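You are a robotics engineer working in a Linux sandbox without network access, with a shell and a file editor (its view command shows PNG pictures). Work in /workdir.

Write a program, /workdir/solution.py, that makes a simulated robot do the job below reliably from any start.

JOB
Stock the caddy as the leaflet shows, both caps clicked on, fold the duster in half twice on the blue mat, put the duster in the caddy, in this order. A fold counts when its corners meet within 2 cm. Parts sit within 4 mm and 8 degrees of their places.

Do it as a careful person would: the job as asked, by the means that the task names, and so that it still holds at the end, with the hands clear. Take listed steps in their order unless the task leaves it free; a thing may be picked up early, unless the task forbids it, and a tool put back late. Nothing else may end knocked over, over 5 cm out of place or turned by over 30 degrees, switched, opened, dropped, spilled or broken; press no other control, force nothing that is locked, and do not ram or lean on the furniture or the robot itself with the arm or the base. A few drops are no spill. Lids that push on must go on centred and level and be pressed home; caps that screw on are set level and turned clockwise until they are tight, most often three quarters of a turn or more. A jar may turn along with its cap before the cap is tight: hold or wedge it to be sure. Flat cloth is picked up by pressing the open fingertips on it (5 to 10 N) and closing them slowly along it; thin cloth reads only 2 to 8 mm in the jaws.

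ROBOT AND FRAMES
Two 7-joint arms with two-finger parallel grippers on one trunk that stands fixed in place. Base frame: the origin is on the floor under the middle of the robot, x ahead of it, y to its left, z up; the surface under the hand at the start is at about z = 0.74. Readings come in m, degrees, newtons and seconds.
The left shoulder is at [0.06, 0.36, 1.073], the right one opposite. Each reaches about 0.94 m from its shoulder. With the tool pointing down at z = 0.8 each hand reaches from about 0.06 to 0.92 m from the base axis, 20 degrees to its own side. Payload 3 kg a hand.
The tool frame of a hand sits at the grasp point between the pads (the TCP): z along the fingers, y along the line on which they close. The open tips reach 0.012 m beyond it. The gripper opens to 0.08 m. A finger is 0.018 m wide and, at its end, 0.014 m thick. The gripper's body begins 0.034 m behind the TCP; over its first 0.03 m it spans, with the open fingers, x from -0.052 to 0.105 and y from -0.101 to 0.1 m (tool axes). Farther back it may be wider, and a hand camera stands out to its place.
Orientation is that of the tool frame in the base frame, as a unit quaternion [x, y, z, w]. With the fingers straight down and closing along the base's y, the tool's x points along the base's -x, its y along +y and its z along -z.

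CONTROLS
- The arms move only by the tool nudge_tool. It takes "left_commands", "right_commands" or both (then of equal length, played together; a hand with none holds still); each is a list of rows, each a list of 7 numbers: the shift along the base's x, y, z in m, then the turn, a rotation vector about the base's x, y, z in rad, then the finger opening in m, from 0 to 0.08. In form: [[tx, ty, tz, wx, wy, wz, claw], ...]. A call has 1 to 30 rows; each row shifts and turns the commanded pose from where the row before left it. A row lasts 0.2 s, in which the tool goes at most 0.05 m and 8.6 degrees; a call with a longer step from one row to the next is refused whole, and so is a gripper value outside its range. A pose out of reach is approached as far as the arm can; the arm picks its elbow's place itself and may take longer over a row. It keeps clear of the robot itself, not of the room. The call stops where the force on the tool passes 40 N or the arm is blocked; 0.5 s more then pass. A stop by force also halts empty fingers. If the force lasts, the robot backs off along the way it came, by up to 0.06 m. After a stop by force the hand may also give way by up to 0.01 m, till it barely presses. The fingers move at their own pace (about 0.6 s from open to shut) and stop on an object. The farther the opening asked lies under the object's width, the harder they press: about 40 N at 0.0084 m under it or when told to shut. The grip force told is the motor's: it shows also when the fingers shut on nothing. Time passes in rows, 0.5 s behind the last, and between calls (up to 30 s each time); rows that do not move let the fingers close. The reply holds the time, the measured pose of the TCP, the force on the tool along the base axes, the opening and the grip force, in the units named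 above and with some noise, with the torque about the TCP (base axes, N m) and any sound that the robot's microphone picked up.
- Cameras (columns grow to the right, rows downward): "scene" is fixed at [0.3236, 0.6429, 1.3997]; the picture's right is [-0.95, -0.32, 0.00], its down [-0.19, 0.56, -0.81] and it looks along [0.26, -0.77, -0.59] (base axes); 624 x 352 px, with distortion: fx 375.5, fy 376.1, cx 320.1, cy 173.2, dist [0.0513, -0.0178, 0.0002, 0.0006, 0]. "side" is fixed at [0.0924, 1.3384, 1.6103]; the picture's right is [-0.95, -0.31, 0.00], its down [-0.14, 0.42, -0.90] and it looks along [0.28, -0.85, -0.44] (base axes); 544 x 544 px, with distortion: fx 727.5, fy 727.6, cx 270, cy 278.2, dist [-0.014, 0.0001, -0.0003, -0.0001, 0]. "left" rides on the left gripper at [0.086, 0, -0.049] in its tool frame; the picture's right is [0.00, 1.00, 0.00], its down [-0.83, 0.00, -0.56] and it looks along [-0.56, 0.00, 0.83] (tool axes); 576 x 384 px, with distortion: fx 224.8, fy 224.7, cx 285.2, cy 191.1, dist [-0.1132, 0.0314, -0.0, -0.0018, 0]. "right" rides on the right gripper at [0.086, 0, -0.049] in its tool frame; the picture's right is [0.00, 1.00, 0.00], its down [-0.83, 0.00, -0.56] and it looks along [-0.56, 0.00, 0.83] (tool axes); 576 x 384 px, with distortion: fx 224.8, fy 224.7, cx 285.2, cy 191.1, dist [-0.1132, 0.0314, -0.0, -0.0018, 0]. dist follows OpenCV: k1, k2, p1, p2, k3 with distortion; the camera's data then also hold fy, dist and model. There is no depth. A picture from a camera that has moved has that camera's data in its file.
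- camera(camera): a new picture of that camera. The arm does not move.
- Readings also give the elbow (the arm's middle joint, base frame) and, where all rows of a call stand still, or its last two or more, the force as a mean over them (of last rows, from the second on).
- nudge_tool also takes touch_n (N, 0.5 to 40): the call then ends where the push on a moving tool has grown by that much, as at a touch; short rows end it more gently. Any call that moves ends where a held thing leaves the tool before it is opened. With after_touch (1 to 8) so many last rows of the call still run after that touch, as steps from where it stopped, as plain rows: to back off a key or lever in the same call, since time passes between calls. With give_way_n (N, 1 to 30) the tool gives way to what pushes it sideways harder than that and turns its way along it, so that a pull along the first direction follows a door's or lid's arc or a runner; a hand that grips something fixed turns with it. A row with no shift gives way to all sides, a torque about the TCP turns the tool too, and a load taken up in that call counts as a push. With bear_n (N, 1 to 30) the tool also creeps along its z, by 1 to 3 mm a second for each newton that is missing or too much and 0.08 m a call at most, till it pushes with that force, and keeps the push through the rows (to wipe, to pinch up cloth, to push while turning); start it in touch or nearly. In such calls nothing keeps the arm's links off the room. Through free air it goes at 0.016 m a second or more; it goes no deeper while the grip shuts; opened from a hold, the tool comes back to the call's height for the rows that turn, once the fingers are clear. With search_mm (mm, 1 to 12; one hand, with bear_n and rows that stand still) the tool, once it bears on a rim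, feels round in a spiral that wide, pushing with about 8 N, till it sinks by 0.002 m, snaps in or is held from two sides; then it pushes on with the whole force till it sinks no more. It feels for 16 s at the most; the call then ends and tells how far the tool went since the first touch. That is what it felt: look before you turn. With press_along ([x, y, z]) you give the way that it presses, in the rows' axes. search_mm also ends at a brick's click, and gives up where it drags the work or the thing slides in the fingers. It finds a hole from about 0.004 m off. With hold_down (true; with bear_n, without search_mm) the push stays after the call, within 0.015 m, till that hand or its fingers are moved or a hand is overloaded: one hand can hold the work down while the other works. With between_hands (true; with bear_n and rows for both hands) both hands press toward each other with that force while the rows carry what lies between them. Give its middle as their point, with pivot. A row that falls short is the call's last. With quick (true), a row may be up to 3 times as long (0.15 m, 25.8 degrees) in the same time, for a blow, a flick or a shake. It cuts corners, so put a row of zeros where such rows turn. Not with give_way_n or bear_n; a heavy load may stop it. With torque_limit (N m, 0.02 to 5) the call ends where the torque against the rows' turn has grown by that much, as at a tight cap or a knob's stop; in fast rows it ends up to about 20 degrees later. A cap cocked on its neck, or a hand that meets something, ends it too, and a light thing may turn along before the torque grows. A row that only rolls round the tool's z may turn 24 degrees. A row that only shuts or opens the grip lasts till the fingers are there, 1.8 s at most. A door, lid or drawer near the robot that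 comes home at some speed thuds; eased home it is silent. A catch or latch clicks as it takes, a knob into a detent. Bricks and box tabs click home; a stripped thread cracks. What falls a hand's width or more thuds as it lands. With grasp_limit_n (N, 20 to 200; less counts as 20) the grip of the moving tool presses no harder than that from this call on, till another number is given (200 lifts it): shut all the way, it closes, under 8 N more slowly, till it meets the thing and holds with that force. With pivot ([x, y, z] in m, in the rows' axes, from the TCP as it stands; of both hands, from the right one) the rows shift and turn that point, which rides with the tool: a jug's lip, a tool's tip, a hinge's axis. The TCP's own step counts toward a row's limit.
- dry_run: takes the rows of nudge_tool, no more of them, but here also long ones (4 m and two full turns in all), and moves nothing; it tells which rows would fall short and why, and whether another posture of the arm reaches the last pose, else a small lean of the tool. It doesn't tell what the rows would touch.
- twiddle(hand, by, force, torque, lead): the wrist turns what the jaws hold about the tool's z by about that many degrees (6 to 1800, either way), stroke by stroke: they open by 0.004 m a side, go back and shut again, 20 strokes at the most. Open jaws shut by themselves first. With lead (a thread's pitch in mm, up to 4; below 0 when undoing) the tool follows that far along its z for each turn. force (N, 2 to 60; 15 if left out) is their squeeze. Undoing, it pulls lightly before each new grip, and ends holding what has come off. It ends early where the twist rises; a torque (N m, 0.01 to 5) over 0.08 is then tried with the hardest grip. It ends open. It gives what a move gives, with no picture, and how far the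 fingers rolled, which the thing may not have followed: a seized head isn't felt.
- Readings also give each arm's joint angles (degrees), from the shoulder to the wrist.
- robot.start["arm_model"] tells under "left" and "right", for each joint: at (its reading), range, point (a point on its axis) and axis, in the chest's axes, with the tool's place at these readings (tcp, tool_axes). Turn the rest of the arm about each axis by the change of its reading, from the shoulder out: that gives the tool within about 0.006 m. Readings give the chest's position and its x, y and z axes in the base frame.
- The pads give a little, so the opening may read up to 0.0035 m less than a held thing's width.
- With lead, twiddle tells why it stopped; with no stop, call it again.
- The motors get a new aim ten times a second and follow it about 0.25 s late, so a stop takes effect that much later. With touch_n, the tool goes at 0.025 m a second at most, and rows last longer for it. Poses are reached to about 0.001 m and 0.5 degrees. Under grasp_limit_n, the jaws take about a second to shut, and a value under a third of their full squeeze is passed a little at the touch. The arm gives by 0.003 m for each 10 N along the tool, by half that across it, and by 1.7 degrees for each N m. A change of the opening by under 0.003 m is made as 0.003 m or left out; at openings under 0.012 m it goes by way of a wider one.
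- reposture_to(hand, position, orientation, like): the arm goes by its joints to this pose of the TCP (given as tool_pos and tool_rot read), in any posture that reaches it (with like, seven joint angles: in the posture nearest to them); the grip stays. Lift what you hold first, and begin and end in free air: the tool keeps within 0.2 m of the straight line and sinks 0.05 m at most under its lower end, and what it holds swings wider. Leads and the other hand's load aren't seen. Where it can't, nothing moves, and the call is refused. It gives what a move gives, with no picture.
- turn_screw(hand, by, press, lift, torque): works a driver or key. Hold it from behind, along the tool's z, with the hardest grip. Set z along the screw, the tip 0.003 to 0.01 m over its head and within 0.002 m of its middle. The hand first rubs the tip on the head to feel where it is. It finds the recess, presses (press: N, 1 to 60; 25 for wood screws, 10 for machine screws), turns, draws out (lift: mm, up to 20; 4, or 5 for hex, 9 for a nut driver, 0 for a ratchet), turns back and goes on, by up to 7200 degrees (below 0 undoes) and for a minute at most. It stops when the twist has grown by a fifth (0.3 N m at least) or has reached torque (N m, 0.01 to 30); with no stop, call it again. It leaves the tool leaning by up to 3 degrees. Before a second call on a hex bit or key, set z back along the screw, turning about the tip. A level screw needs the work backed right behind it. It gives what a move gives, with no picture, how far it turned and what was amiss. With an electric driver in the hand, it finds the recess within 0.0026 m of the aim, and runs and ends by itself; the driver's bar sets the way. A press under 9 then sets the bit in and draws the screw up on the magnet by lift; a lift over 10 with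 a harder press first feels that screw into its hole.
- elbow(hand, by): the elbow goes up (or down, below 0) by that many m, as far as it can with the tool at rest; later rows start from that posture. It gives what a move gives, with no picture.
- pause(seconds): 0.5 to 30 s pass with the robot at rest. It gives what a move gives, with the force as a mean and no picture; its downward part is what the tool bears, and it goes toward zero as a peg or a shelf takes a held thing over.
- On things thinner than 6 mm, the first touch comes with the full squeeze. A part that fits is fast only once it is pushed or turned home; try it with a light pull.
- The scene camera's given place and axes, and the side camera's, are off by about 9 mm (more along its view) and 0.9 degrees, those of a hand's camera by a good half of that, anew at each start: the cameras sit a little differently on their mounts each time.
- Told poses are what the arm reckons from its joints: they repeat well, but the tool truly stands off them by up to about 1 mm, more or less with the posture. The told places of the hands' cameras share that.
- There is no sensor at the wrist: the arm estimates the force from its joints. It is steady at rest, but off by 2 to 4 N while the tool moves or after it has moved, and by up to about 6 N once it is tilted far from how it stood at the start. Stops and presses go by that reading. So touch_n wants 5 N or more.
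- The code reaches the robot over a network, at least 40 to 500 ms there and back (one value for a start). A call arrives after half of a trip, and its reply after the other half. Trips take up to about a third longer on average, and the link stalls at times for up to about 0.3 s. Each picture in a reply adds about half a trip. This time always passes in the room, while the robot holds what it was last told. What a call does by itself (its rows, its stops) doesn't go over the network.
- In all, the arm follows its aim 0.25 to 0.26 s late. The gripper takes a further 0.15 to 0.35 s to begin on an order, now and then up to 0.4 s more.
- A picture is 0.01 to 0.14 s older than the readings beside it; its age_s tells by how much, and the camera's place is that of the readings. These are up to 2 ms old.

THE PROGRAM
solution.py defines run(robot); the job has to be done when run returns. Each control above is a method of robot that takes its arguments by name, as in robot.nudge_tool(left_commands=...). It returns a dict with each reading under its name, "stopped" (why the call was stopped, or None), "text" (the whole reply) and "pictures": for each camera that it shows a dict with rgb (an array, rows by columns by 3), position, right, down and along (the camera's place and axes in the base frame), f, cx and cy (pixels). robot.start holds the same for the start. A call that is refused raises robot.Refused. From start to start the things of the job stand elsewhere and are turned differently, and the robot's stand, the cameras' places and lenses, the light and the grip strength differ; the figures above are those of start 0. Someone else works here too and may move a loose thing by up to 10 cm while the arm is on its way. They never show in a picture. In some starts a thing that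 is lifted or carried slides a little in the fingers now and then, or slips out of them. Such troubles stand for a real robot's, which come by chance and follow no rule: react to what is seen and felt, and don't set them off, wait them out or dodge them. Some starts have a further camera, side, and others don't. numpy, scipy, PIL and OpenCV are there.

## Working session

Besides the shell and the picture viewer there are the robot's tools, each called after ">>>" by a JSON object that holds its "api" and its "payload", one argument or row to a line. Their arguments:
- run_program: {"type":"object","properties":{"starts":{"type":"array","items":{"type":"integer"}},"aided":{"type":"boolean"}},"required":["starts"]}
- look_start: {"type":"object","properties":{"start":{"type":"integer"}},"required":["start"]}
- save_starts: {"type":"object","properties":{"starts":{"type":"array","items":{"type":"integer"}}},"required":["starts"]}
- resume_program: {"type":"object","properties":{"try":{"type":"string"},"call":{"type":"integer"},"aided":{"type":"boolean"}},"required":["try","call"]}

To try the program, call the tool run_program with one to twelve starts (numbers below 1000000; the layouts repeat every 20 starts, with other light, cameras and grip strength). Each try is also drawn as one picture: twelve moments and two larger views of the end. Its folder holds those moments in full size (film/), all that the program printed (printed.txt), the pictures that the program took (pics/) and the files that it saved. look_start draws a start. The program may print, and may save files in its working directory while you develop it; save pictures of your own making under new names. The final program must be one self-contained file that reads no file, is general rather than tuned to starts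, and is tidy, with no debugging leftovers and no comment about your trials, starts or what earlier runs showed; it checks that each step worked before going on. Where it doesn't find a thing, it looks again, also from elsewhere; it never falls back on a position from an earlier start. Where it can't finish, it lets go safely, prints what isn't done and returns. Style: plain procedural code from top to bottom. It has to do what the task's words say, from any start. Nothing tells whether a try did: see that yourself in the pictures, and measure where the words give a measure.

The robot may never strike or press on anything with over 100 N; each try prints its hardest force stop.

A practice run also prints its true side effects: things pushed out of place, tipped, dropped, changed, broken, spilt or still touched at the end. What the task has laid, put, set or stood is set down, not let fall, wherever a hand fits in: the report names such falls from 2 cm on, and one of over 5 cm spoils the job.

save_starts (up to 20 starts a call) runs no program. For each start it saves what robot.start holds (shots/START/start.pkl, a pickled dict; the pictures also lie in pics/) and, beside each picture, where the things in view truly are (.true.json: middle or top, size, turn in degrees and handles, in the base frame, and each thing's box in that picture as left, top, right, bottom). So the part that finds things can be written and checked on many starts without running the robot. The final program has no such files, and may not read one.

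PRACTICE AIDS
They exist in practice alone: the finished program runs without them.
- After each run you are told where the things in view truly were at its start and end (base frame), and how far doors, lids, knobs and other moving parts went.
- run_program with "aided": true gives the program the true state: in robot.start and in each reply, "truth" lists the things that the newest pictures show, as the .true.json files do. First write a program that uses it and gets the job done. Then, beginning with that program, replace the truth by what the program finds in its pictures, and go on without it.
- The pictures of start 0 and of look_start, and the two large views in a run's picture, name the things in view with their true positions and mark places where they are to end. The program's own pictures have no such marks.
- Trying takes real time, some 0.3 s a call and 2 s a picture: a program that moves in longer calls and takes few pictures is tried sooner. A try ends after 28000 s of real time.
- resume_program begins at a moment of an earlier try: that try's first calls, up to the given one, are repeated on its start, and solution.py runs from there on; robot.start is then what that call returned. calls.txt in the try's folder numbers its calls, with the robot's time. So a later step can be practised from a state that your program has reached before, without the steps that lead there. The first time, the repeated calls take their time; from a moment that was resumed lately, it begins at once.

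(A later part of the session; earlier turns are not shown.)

```bash
cd /workdir && ls && wc -l src/*.py && cat b.sh && cat src/a_motion.py
```

```text
__pycache__
b.sh
cm.py
cv.py
dev.py
ds.py
dt.py
ed.py
f1.py
fs.py
l.sh
ll.sh
mk.py
mont.py
pics
pm.py
prof.py
pt.py
rs.py
runs
shots
sm.py
solution.py
src
src_bak1
src_bak2
src_bak3
src_bak4
src_bak5
start0
t1.py
t2.py
t3.py
t4.py
t5.py
t6.py
t7.py
t8.py
t9.py
v
  138 src/a_motion.py
  182 src/b_vision.py
  278 src/c_things.py
  383 src/d_stock.py
  443 src/e_cloth.py
  156 src/f_fold.py
   11 src/t_all.py
    8 src/t_cloth.py
   99 src/t_common.py
   12 src/t_elbow.py
    9 src/t_fold.py
    9 src/t_points.py
   10 src/t_stock.py
    9 src/t_x.py
   11 src/t_y.py
 1758 total
cd /workdir; cat src/[a-s]_*.py src/t_points.py src/t_common.py src/t_$1.py > solution.py; python -m py_compile solution.py
"""Stocks the cleaning caddy, spreads and folds the duster and lays it in the caddy."""
import cv2
import numpy as np
from scipy import ndimage
from scipy.optimize import least_squares
from scipy.spatial.transform import Rotation

TABLE = 0.74
UP = np.array([0.0, 0.0, 1.0])
DOWN = Rotation.from_quat([0, 1, 0, 0])
OPEN = 0.08
TIP = 0.012                      # from the TCP to the fingertips
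HANDS = ("left", "right")
SHOULDERS = {"left": np.array([0.06, 0.36, 1.073]), "right": np.array([0.06, -0.36, 1.073])}


# ---------------------------------------------------------------- moving the hands

def at(xy, height):
    """The point that lies so high above the table."""
    return np.array([xy[0], xy[1], TABLE + height])


def unit(v):
    return np.asarray(v, float) / max(np.linalg.norm(v), 1e-9)


def heading(degrees):
    return np.array([np.cos(np.radians(degrees)), np.sin(np.radians(degrees))])


def bearing(v):
    return np.degrees(np.arctan2(v[1], v[0]))


def wrap(degrees, period=360):
    return (degrees + period / 2) % period - period / 2


def facing(yaw, lean=0.0, roll=0.0):
    """Fingers down and the camera looking toward yaw; lean swings the fingertips that way."""
    return Rotation.from_euler("ZYX", [yaw, -lean, roll], degrees=True) * DOWN


def tool_pos(job, hand):
    return np.array(job["now"][hand + "_tool_pos"])


def tool_rot(job, hand):
    return Rotation.from_quat(job["now"][hand + "_tool_rot"])


def tool_angles(job, hand):
    """The yaw, lean and roll that facing() takes."""
    yaw, pitch, roll = (tool_rot(job, hand) * DOWN.inv()).as_euler("ZYX", degrees=True)
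    middle = middle_yaw(hand, tool_pos(job, hand))
    return np.array([middle + wrap(yaw - middle), -pitch, roll])


def middle_yaw(hand, place):
    """The yaw at which the last joint is in the middle of its range."""
    return bearing(place[:2] - SHOULDERS[hand][:2]) + (45 if hand == "right" else -45)


def jaw_width(job, hand):
    return job["now"][hand + "_gripper_width"]


def tool_force(job, hand):
    return np.array(job["now"][hand + "_wrist_force"])


def play(job, rows, **options):
    """Plays rows ({hand: rows}) in as many calls as it takes; returns why they stopped, or None."""
    count = len(next(iter(rows.values())))
    for first in range(0, count, 30):
        commands = {hand + "_commands": [[float(v) for v in row] for row in own[first:first + 30]]
                    for hand, own in rows.items()}
        job["now"] = job["robot"].nudge_tool(**commands, **options)
        for hand in rows:
            job["claw"][hand] = commands[hand + "_commands"][-1][6]
        job["heard"] += str(job["now"].get("heard", ""))
        if job["now"]["stopped"]:
            return job["now"]["stopped"]
    return None


def follow(job, paths, step=0.04, claw=None, rest=0, **options):
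    """Leads the hands together through their waypoints, {hand: [(place, angles or None), ...]}."""
    rows = {hand: [] for hand in paths}
    place = {hand: tool_pos(job, hand) for hand in paths}
    angles = {hand: tool_angles(job, hand) for hand in paths}
    opening = {hand: job["claw"][hand] if claw is None else claw for hand in paths}
    for leg in zip(*paths.values()):
        shift, turn = {}, {}
        for hand, (goal, goal_angles) in zip(paths, leg):
            shift[hand] = goal - place[hand]
            turn[hand] = np.zeros(3)
            if goal_angles is not None:
                turn[hand] = np.append(goal_angles, [0, 0])[:3] - angles[hand]
        count = int(max(max(np.linalg.norm(shift[h]) / step, np.abs(turn[h]).sum() / 8.2) for h in paths)) + 1
        for hand in paths:
            for _ in range(count):
                before = facing(*angles[hand])
                angles[hand] = angles[hand] + turn[hand] / count
                swing = (facing(*angles[hand]) * before.inv()).as_rotvec()
                rows[hand].append([*shift[hand] / count, *swing, opening[hand]])
            place[hand] = place[hand] + shift[hand]
    for hand in paths:
        rows[hand] += [[0] * 6 + [opening[hand]]] * rest
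    return play(job, rows, **options)


def move(job, hand, place, angles=None, **options):
    return follow(job, {hand: [(np.asarray(place, float), angles)]}, **options)


def shift(job, hand, by, **options):
    return move(job, hand, tool_pos(job, hand) + by, **options)


def set_claw(job, hands, opening, rows=2, **options):
    return play(job, {hand: [[0] * 6 + [opening]] * rows for hand in hands}, **options)


def tuck_elbow(job, hand):
    """Brings the elbow back where it has swung to a side; the tool stays."""
    outward = 1 if hand == "right" else -1
    joints = np.array(job["now"][hand + "_joint angles"], float)
    if -28 < outward * joints[2] < 9:
        return None
    joints[[0, 2]] += (joints[2] + 12 * outward) * np.array([1, -1])
    try:
        job["now"] = job["robot"].reposture_to(hand=hand, position=tool_pos(job, hand).tolist(),
                                               orientation=tool_rot(job, hand).as_quat().tolist(), like=joints.tolist())
    except job["robot"].Refused:
        return None
    return job["now"]["stopped"]
```

```bash
cd /workdir && cat src/b_vision.py src/c_things.py
```

```text
# ---------------------------------------------------------------- pictures

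CAMERA_PLACE = np.array([0.086, 0.0, -0.0487])   # of a hand's camera, in the tool frame
CAMERA_TURN = Rotation.from_euler("ZYX", [90, 0, -34.23], degrees=True)

# log(red / green) and log(blue / green) of each colour, and how far each may stray
TINTS = {
    "blue": (-0.25, 0.20, 0.08, 0.08), "grey": (0.02, -0.05, 0.10, 0.12),
    "teal": (-0.48, 0.08, 0.17, 0.09), "lilac": (-0.14, 0.19, 0.06, 0.09),
    "green": (-0.70, -0.43, 0.27, 0.18), "red": (1.05, 0.08, 0.45, 0.22),
    "orange": (0.68, -0.90, 0.22, 0.40),
}


def make_view(job, camera, picture):
    """A picture with its camera's place and its colours balanced on the blue mat."""
    rgb = picture["rgb"].astype(np.float32)
    logs = np.log(cv2.GaussianBlur(rgb, (0, 0), 1.0) + 4)
    tint = logs[..., ::2] - logs[..., 1:2]
    light = logs.mean(axis=2)
    bluish = (tint[..., 0] < -0.12) & (tint[..., 1] > 0.08)
    if bluish.mean() > 0.04:
        job["balance"][camera] = (np.median(tint[bluish], axis=0) - TINTS["blue"][:2], np.median(light[bluish]))
    cast, mat_light = job["balance"].get(camera, (0.0, np.median(light)))
    tint = (tint - cast).astype(np.float32)
    light = light - mat_light
    masks = {name: 1 / (1 + (((tint[..., 0] - a) / da) ** 2 + ((tint[..., 1] - b) / db) ** 2) ** 2)
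             for name, (a, b, da, db) in TINTS.items()}
    masks["white"] = masks["grey"] * np.clip((light + 0.45) / 0.4, 0, 1)
    masks["dark"] = masks["grey"] * np.clip(-light / 0.25, 0, 1)
    masks["yellow"] = (np.clip((-0.3 - tint[..., 1]) / 0.2, 0, 1) * (tint[..., 0] > -0.05)
                       * (tint[..., 0] < 0.05 - 0.3 * tint[..., 1]))
    masks["black"] = np.clip((-0.35 - light) / 0.3, 0, 1) * (np.abs(tint - (0.1, -0.05)).max(axis=2) < 0.22)
    masks["edge"] = cv2.GaussianBlur(np.minimum(ndimage.gaussian_gradient_magnitude(light, 1.0) / 0.03, 1), (0, 0), 1.5)
    told = {"place": np.array(picture["position"], float),
            "axes": np.array([picture["right"], picture["down"], picture["along"]], float)}
    lens = np.array([[picture["f"], 0, picture["cx"]], [0, picture.get("fy", picture["f"]), picture["cy"]], [0, 0, 1]])
    view = {"told": told, "lens": lens, "dist": np.array(picture.get("dist", np.zeros(5)), float),
            "smooth": cv2.GaussianBlur(rgb, (0, 0), 0.7), "tint": tint, "light": light, "masks": masks}
    view = mounted(view, job["mount"][camera])
    masks["seen"] = clear_of_fingers(job, camera, view)
    return view


def mounted(view, mount):
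    """The view with its camera shifted (mm) and turned (degrees) on its mount."""
    told = view["told"]
    return {**view, "place": told["place"] + mount[:3] / 1000 @ told["axes"],
            "axes": Rotation.from_rotvec(mount[3:], degrees=True).as_matrix() @ told["axes"]}


def clear_of_fingers(job, hand, view):
    """1 where the hand's own fingers are not in its camera's way."""
    clear = np.ones(view["light"].shape, np.float32)
    half = jaw_width(job, hand) / 2
    for side in (-1, 1):
        finger = [(x, side * (half + y), z) for x in (-0.011, 0.011)
                  for y, z in ((-0.001, 0.014), (0.016, 0.014), (0.03, -0.04), (-0.001, -0.04))]
        outline = project(view, tool_pos(job, hand) + tool_rot(job, hand).apply(finger))
        cv2.fillConvexPoly(clear, cv2.convexHull(outline.astype(np.int32)), 0)
    return clear


def look(job, hand):
    """A new view of the hand's camera, whose place also tells where the tool has come to rest."""
    picture = job["robot"].camera(camera=hand)["pictures"][hand]
    turn = Rotation.from_matrix(np.array([picture["right"], picture["down"], picture["along"]], float).T) * CAMERA_TURN.inv()
    job["now"] = {**job["now"], hand + "_tool_pos": picture["position"] - turn.apply(CAMERA_PLACE), hand + "_tool_rot": turn.as_quat()}
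    return make_view(job, hand, picture)


def project(view, points):
    """The pixels of points; those behind or far beside the camera land outside the picture."""
    local = (points - view["place"]) @ view["axes"].T
    depth = np.maximum(local[..., 2], 1e-4)
    x, y = np.clip(local[..., 0] / depth, -3, 3), np.clip(local[..., 1] / depth, -3, 3)
    k1, k2, p1, p2, k3 = view["dist"]
    rr = x * x + y * y
    gain = 1 + rr * (k1 + rr * (k2 + rr * k3))
    lens = view["lens"]
    return np.stack([lens[0, 0] * (x * gain + 2 * p1 * x * y + p2 * (rr + 2 * x * x)) + lens[0, 2],
                     lens[1, 1] * (y * gain + 2 * p2 * x * y + p1 * (rr + 2 * y * y)) + lens[1, 2]], axis=-1)


def sample(image, pixels):
    """The image's values at a two-dimensional array of pixels, 0 outside it."""
    pixels = pixels.astype(np.float32)
    return np.concatenate([cv2.remap(image, pixels[i:i + 30000], None, cv2.INTER_LINEAR)
                           for i in range(0, len(pixels), 30000)])


def placed(points, poses):
    """Points of a thing (heights from the table) at each of its poses (x, y, yaw)."""
    points, poses = np.asarray(points, float), np.asarray(poses, float)[..., None, :]
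    cos, sin = np.cos(np.radians(poses[..., 2])), np.sin(np.radians(poses[..., 2]))
    x = poses[..., 0] + cos * points[:, 0] - sin * points[:, 1]
    y = poses[..., 1] + sin * points[:, 0] + cos * points[:, 1]
    return np.stack([x, y, np.broadcast_to(TABLE + points[:, 2], x.shape)], axis=-1)


def grid(*ranges):
    return np.stack(np.meshgrid(*ranges, indexing="ij"), axis=-1).reshape(-1, len(ranges)).astype(float)


def colour_match(view, pattern):
    """How well a pattern, [(colour, points for each pose), ...], shows at each pose, and how much is in sight."""
    match, sight = 1.0, 1.0
    for colour, points in pattern:
        pixels = project(view, points)
        seen = sample(view["masks"]["seen"], pixels)
        shown = (sample(view["masks"][colour.removeprefix("not ")], pixels) * seen).sum(axis=1) / (seen.sum(axis=1) + 1e-3)
        if colour.startswith("not "):
            match = match * (1 - shown)
        else:
            match, sight = match * shown, np.minimum(sight, seen.mean(axis=1))
    return match ** (2 / len(pattern)), sight


def best_pose(rate, middle, span, step, rounds=3):
    """The best rated pose on a grid that is refined round by round, and its rating."""
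    middle, span, step = (np.array(v, float) for v in (middle, span, step))
    for _ in range(rounds):
        poses = middle + grid(*[s * np.arange(-round(w / s), round(w / s) + 1) for w, s in zip(span, step)])
        rating = rate(poses)
        near_best = (rating >= 0.99 * rating.max()) & np.all(np.abs(poses - poses[rating.argmax()]) <= 3 * step, axis=1)
        middle, span, step = poses[near_best].mean(axis=0), np.minimum(span, 1.2 * step), 0.4 * step
    return middle, rating.max()


def find_pattern(views, pattern, middle, span, step, rounds=3):
    def rate(poses):
        posed = [(colour, placed(points, poses)) for colour, points in pattern]
        match, sight = np.array([colour_match(view, posed) for view in views]).transpose(1, 0, 2)
        return (match * sight).sum(axis=0) / np.maximum(sight.sum(axis=0), 0.5)
    return best_pose(rate, middle, span, step, rounds)


def nearby_edges(view, points, tangents, visible, reach):
    """For each point of an outline the picture's edge next to it: its pixel, normal and weight."""
    pixels = project(view, points)
    along = project(view, points + 1e-4 * tangents) - pixels
    along /= np.linalg.norm(along, axis=1, keepdims=True) + 1e-12
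    normals = along[:, ::-1] * (1, -1)
    steps = np.arange(-reach - 1, reach + 1.01, 0.25)
    lines = pixels[:, None] + steps[:, None] * normals[:, None]
    colours = sum(sample(view["smooth"], lines + k * along[:, None]) for k in (-1.5, 0, 1.5)) / 3
    slope = ndimage.gaussian_filter1d(colours, 2.0, axis=1, order=1, mode="nearest") * 4
    grey = slope.mean(axis=2, keepdims=True)
    strength = np.sqrt(grey[..., 0] ** 2 + 4 * ((slope - grey) ** 2).sum(axis=2))
    peaks = (strength >= np.roll(strength, 1, 1)) & (strength >= np.roll(strength, -1, 1)) & (np.abs(steps) <= reach)
    best = (strength * peaks * np.exp(-0.5 * (steps / reach) ** 2)).argmax(axis=1).clip(1, len(steps) - 2)
    before, top, after = (strength[np.arange(len(best)), best + k] for k in (-1, 0, 1))
    offset = steps[best] + 0.125 * np.clip((after - before) / np.maximum(2 * top - before - after, 1e-6), -1, 1)
    height, width = view["light"].shape
    inside = np.all((lines[:, [0, -1]] > 2) & (lines[:, [0, -1]] < (width - 3, height - 3)), axis=(1, 2))
    weights = np.clip((top - 1.0) / 3, 0, 1) * peaks.any(axis=1) * inside * visible
    return pixels + offset[:, None] * normals, normals, weights, inside * visible


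def fit_outlines(outlines, start, spread, reaches=(5, 3, 2)):
    """Fits values so that outlines(values), [(view, points, tangents, visible), ...], lie on edges.

    Returns the values and the share of the outlines in sight that found an edge."""
    values = start = np.array(start, float)

    def misses(trial):
        return np.concatenate([((project(view, points) - pixels) * normals).sum(axis=1)
                               for (view, points, _, _), (pixels, normals, _, _) in zip(outlines(trial), edges)])

    def costs(scaled):
        miss = misses(start + scaled * spread)
        soft = reach / 4
        return np.append(weights * np.sign(miss) * soft * np.sqrt(np.log1p((miss / soft) ** 2)), 0.5 * scaled)

    for reach in reaches:
        edges = [nearby_edges(*outline, reach) for outline in outlines(values)]
        weights = np.concatenate([edge[2] for edge in edges])
        values = start + spread * least_squares(costs, (values - start) / spread, method="lm", max_nfev=150).x
    in_sight = sum(edge[3].sum() for edge in edges)
    return values, ((np.abs(misses(values)) < 1.0) & (weights > 0.1)).sum() / max(in_sight, 20)


# ---------------------------------------------------------------- the things on the mat

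MAT_SIZE = np.array([0.692, 0.717])
LEAFLET_HALF = 0.21
LEAFLET_RISE = np.array([0.134, 0.0, 0.265])     # from the foot of the board to its top

# The caddy's frame: the middle of the block with the holes, x away from the tray.
BLOCK_HALF = (0.032, 0.092)
BLOCK_TOP = 0.024
FLOOR = 0.004
TRAY_MIDDLE = -0.124
HOLES = [(0.066, 0.0168), (0.015, 0.0138), (-0.031, 0.0108), (-0.072, 0.0098)]     # y and radius

# In the leaflet's order, lengths in mm. bands: colour, from, to, radius; walls: from, to, radius;
# rings (edges on the near side) and crowns (edges on the far side): height, radius.
PARTS = {
    "screen spray": {
        "hole": 0, "radius": 16, "height": 96, "grip": 64,
        "bands": [("teal", 53, 68, 16), ("white", 28, 48, 16), ("white", 80, 93, 5)],
        "walls": [(4, 64, 16.1), (76, 82, 9.5), (85, 94, 6)],
        "rings": [(1, 15.5), (26, 16), (50, 16), (74.2, 9.5)], "crowns": [(96, 5.5)]},
    "spray cap": {
        "on": "screen spray", "seat": 74, "radius": 12.5, "height": 26, "grip": 17,
        "bands": [("orange", 8, 22, 11), ("orange", 26, 26, -7)],
        "walls": [(2, 24, 12.5)], "rings": [(0, 12.5), (25.8, 11.8)], "crowns": [(25.5, 12.1)]},
    "swab tube": {
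        "hole": 1, "radius": 13, "height": 71, "grip": 54,
        "bands": [("green", 31, 57, 13), ("white", 64, 70, 8)],
        "walls": [(4, 60, 13.1), (64, 68, 10.7)], "rings": [(1, 12.5), (28, 13), (60, 13)], "crowns": []},
    "tube cap": {
        "on": "swab tube", "seat": 62, "radius": 13.5, "height": 17, "grip": 14,
        "bands": [("green", 6, 14, 12), ("green", 17, 17, -8)],
        "walls": [(2, 15, 13.5)], "rings": [(0, 13.5), (16.8, 12.8)], "crowns": [(16.5, 13.1)]},
    "dusting brush": {
        "hole": 2, "radius": 10, "height": 75, "grip": 44,
        "bands": [("red", 12, 36, 10), ("black", 56, 70, 8)],
        "walls": [(4, 46, 10)], "rings": [(1, 9.5), (40, 10)], "crowns": []},
    "key cleaner": {
        "hole": 3, "radius": 9, "height": 80, "grip": 58,
        "bands": [("lilac", 22, 52, 9), ("white", 63, 77, 7)],
        "walls": [(4, 77, 9)], "rings": [(0, 8.5), (58, 9)], "crowns": [(80, 7.7)]},
}


def find_mat(views, rough=None):
    """The mat's near right corner and its yaw."""
    def border(inset):
        ahead, across = np.linspace(0.03, 0.33, 8), np.linspace(0.03, MAT_SIZE[1] - 0.03, 16)
        return np.vstack([grid(inset, across, 0), grid(ahead, inset, 0), grid(ahead, MAT_SIZE[1] - inset, 0)])

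    def pattern(insets):
        return [("blue", border(np.array(insets))), ("not blue", border(-np.array(insets)))]

    if rough is None:
        rough, _ = find_pattern(views, pattern([0.02]), (0.4, -0.5, 0), (0.36, 0.36, 16), (0.02, 0.02, 4), 1)
    return find_pattern(views, pattern([0.003, 0.008, 0.016]), rough, (0.024, 0.024, 4), (0.006, 0.006, 1), 2)


def on_mat(job, points):
    """Points as distances from the mat's near edge and from its right edge."""
    mat = job["mat"]
    return (np.asarray(points)[..., :2] - mat[:2]) @ np.array([heading(mat[2]), heading(mat[2] + 90)]).T


def mat_point(job, ahead, left):
    return placed([(ahead, left, 0)], job["mat"])[0, :2]


def in_caddy(job, points):
    """Points in the caddy's frame."""
    caddy = job["caddy"]
    return (np.asarray(points)[..., :2] - caddy[:2]) @ np.array([heading(caddy[2]), heading(caddy[2] + 90)]).T


def over_caddy(job, points):
    return np.all(np.abs(in_caddy(job, points) + (BLOCK_HALF[1], 0)) < (-TRAY_MIDDLE, BLOCK_HALF[1]), axis=-1)


def board_points(across, up):
    return np.array([(0, y, 0) + k * LEAFLET_RISE for y in across for k in up])


def find_leaflet(job, views):
    """The middle of the foot of the leaflet's board, and its yaw."""
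    def pattern(insets):
        insets, across, up = np.array(insets), np.linspace(-0.18, 0.18, 7), (0.05, 0.12, 0.2)
        return [("grey", board_points(across, insets / 0.3)), ("blue", grid(-insets, across, 0)),
                ("grey", board_points(np.append(insets - LEAFLET_HALF, LEAFLET_HALF - insets), up)),
                ("not white", board_points(np.append(-insets - LEAFLET_HALF, LEAFLET_HALF + insets), up))]

    middle = (*mat_point(job, 0.44, 0.38), job["mat"][2])
    rough, _ = find_pattern(views, pattern([0.016]), middle, (0.16, 0.2, 20), (0.015, 0.015, 4), 1)
    return find_pattern(views, pattern([0.002, 0.006, 0.012]), rough, (0.02, 0.02, 4), (0.005, 0.005, 1), 2)


def find_caddy(views, middle, span):
    def pattern(inset):
        x, y = BLOCK_HALF
        back = TRAY_MIDDLE - y
        around = np.vstack([grid(np.linspace(back, x, 6), (-y - inset, y + inset), 0.012),
                            grid((back - inset, x + inset), np.linspace(-y, y, 5), 0.012)])
        return [("dark", grid((inset - x, x - inset), np.linspace(inset - y, y - inset, 5), BLOCK_TOP)),
                ("white", grid(TRAY_MIDDLE + np.array([-0.06, 0, 0.06]), (-0.06, 0, 0.06), FLOOR)),
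                ("not grey", around)]

    rough, _ = find_pattern(views, pattern(0.018), middle, span, (0.02, 0.02, 12), 2)
    return find_pattern(views, pattern(0.01) + pattern(0.004), rough, (0.012, 0.012, 6), (0.004, 0.004, 2), 2)


def hidden_by_parts(job, view, points, but=None):
    """Which points lie behind one of the standing parts."""
    hidden = np.zeros(len(points), bool)
    rays = view["place"] - points
    for name, (foot, axis) in job["parts"].items():
        if axis[2] > 0.5 and but not in (name, PARTS[name].get("on")) and name != PARTS.get(but, {}).get("on"):
            share = np.clip(((foot - points)[:, :2] * rays[:, :2]).sum(1) / (rays[:, :2] ** 2).sum(1), 0, 1)
            limit = (foot[2] + PARTS[name]["height"] / 1000 - points[:, 2]) / rays[:, 2]
            nearest = points + np.minimum(share, limit)[:, None] * rays
            gap = np.linalg.norm((nearest - foot)[:, :2], axis=1)
            hidden |= (limit > 0) & (gap < PARTS[name]["radius"] / 1000 + 0.003)
    return hidden


def hull_of(name, foot, axis):
    """Points all round a part."""
    side = unit(np.cross(axis, (0.6, 0.0, 0.8)))
    return np.array([foot + (z * axis + PARTS[name]["radius"] * heading(turn) @ [side, np.cross(axis, side)]) / 1000
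                     for z in np.linspace(0, PARTS[name]["height"], 6) for turn in range(0, 360, 30)])


def past_others(job, view, name):
    """The view without what the other known parts cover."""
    seen = view["masks"]["seen"].copy()
    for other, pose in job["parts"].items():
        hull = hull_of(other, *pose)
        if other != name and np.all((hull - view["place"]) @ view["axes"][2] > 0.01):
            cv2.fillConvexPoly(seen, cv2.convexHull(project(view, hull).astype(np.int32)), 0)
    return {**view, "masks": {**view["masks"], "seen": seen}}


def caddy_outline(view, pose):
    """The rims of the holes and those edges of the block that stand against the mat."""
    turn = np.linspace(0, 2 * np.pi, 24, endpoint=False)
    ring = np.c_[np.cos(turn), np.sin(turn), 0 * turn]
    x, y = BLOCK_HALF
    points = [(0, middle, BLOCK_TOP) + radius * ring for middle, radius in HOLES]
    outward = [ring] * len(HOLES)
    for edge, normal in ((grid(x, np.linspace(0.008 - y, y - 0.008, 24), BLOCK_TOP), (1, 0, 0)),
                         (grid(np.linspace(0.008 - x, x - 0.008, 10), y, BLOCK_TOP), (0, 1, 0)),
                         (grid(np.linspace(0.008 - x, x - 0.008, 10), -y, BLOCK_TOP), (0, -1, 0))):
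        points.append(edge)
        outward.append(np.tile(normal, (len(edge), 1)))
    points = placed(np.vstack(points), pose)
    outward = Rotation.from_euler("z", pose[2], degrees=True).apply(np.vstack(outward))
    visible = ((view["place"] - points) * outward).sum(axis=1) < -0.01
    visible[:len(HOLES) * len(turn)] = True
    return view, points, np.cross(UP, outward), visible


def unhidden(job, outline, but=None):
    """Which points of an outline neither the fingers nor other parts cover."""
    view, points = outline[:2]
    return (sample(view["masks"]["seen"], project(view, points)[None])[0] > 0.5) & ~hidden_by_parts(job, view, points, but)


def match_holes(view, rough):
    """The caddy's pose near a rough one at which the rims of its holes lie on the view's edges."""
    rims = caddy_outline(view, np.zeros(3))[1][:24 * len(HOLES)] - TABLE * UP
    plain = grid((-0.024, 0.024), np.linspace(-0.08, 0.08, 12), BLOCK_TOP)
    return find_pattern([view], [("edge", rims), ("not edge", plain), ("dark", plain)], rough, (0.03, 0.03, 9), (0.002, 0.002, 1.5), 2)[0]


def fit_caddy(job, view, pose):
    """The caddy's exact pose and the share of its outline that fits."""
    clear = caddy_outline(view, pose)[3] & unhidden(job, caddy_outline(view, pose))
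    return fit_outlines(lambda values: [(*caddy_outline(view, values)[:3], clear)], pose, np.array([0.01, 0.01, 5]))


def calibrate(job, views, rough):
    """The caddy's pose and the camera's mount on which the views agree, and the share of the outline that fits."""
    def disagreement(values):
        return np.concatenate([project(mounted(view, np.append(values[3:], np.zeros(4))), placed(holes, values[:3]))
                               - project(view, placed(holes, own)) for view, own in zip(views, poses)]).ravel()

    def outlines(values):
        return [(*caddy_outline(mounted(view, values[3:]), values[:3])[:3], visible) for view, visible in zip(views, clear)]

    holes = [(0, y, BLOCK_TOP) for y, _ in HOLES]
    poses = [match_holes(view, rough) for view in views]
    clear = [caddy_outline(view, own)[3] & unhidden(job, caddy_outline(view, own)) for view, own in zip(views, poses)]
    start = least_squares(disagreement, [*rough, 0, 0], x_scale=(0.001, 0.001, 1, 1, 1), loss="soft_l1").x
    return fit_outlines(outlines, np.append(start, np.zeros(4)), np.array([0.01, 0.01, 5, 4, 4, 5, 0.4, 0.4, 0.4]), (7, 5, 3, 2, 2))


def part_pattern(name):
    """Where the colours of a standing part show to a camera that lies toward x."""
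    pattern = [(colour, np.array([(*radius * heading(turn), z) for z in np.linspace(low, high, 3)
                                  for turn in (-35, 0, 35)]) / 1000)
               for colour, low, high, radius in PARTS[name]["bands"]]
    colour, low, high, _ = PARTS[name]["bands"][0]
    beside = PARTS[name]["radius"] + 8
    return pattern + [("not " + colour, grid(0, y, (low, high)) / 1000) for y in (-beside, beside)]


def rate_part(views, name, feet, axes):
    """How much the views look like the part with each foot and axis, and how many of them can tell."""
    feet, axes = np.broadcast_arrays(np.atleast_2d(feet), axes)
    total, count = 0.0, 0.0
    for view in views:
        toward = view["place"] - feet
        side = np.cross(axes, toward)
        slant = np.linalg.norm(side, axis=1) / np.linalg.norm(toward, axis=1)
        side /= np.linalg.norm(side, axis=1, keepdims=True) + 1e-9
        frames = np.stack([np.cross(side, axes), side, axes], axis=1)
        match, sight = colour_match(view, [(colour, feet[:, None] + points @ frames) for colour, points in part_pattern(name)])
        weight = (sight > 0.7) * (1.0 if "on" in PARTS[name] else np.clip((slant - 0.15) / 0.15, 0, 1))
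        total, count = total + match * weight, count + weight
    return total / np.maximum(count, min(len(views), 2)), count


def part_outline(view, name, foot, axis):
    """The outline of a round part and the edges between its colours."""
    part = PARTS[name]
    toward = view["place"] - foot
    toward = toward - (toward @ axis) * axis
    front = unit(toward)
    side = np.cross(axis, front)
    points, tangents = [], []

    def horizon(radius):
        return np.arccos(min(radius / 1000 / np.linalg.norm(toward), 0.95))

    def add(heights, radius, turns, upright):
        heights, turns = np.broadcast_arrays(heights, turns)
        outward = np.outer(np.cos(turns), front) + np.outer(np.sin(turns), side)
        points.append(foot + (np.outer(heights, axis) + radius * outward) / 1000)
        tangents.append(np.tile(axis, (len(turns), 1)) if upright else np.cross(axis, outward))

    for low, high, radius in part["walls"]:
        for sign in (-1, 1):
            add(np.linspace(low, high, (high - low) // 3 + 2), radius, sign * horizon(radius), True)
    for height, radius in part["rings"]:
        add(height, radius, np.linspace(-0.85, 0.85, 13) * horizon(radius), False)
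    for height, radius in part["crowns"]:
        add(height, radius, np.pi + np.linspace(-0.8, 0.8, 13) * (np.pi - horizon(radius)), False)
    return view, np.vstack(points), np.vstack(tangents)


def fit_part(job, views, name, pose_of, starts, spread, above=0.0):
    """The foot and axis, pose_of(values), that fit the edges above a height best, and the share that fits."""
    fits = []
    for start in starts:
        first = [part_outline(view, name, *pose_of(start)) for view in views]
        clear = [unhidden(job, outline, name) & (outline[1][:, 2] > TABLE + above - 0.001) for outline in first]
        fits.append(fit_outlines(
            lambda values: [(*part_outline(view, name, *pose_of(values)), seen) for view, seen in zip(views, clear)],
            start, np.array(spread)))
    values, share = max(fits, key=lambda fit: fit[1])
    return pose_of(values), share


def find_standing(job, views, name, middle, span):
    """Where near the middle the part most likely stands on the mat: its pose and a rating."""
    views = [past_others(job, view, name) for view in views]

    def rate(places):
        inside = np.all((on_mat(job, places) > 0) & (on_mat(job, places) < MAT_SIZE), axis=1) & ~over_caddy(job, places)
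        return inside * rate_part(views, name, np.c_[places, np.full(len(places), TABLE)], UP)[0]

    place, rating = best_pose(rate, middle[:2], (span, span), (0.006, 0.006))
    nearest = sorted(views, key=lambda view: np.linalg.norm(view["place"] - at(place, 0))
                     - rate_part([view], name, at(place, 0), UP)[0][0])[:3]
    away = unit(place - nearest[0]["place"][:2])
    pose, share = fit_part(job, nearest, name, lambda xy: (at(xy, 0), UP),
                           [place + k * away for k in (0, -0.004, 0.004)], (0.005, 0.005))
    return pose, rating * min(1.0, share / 0.6)
```

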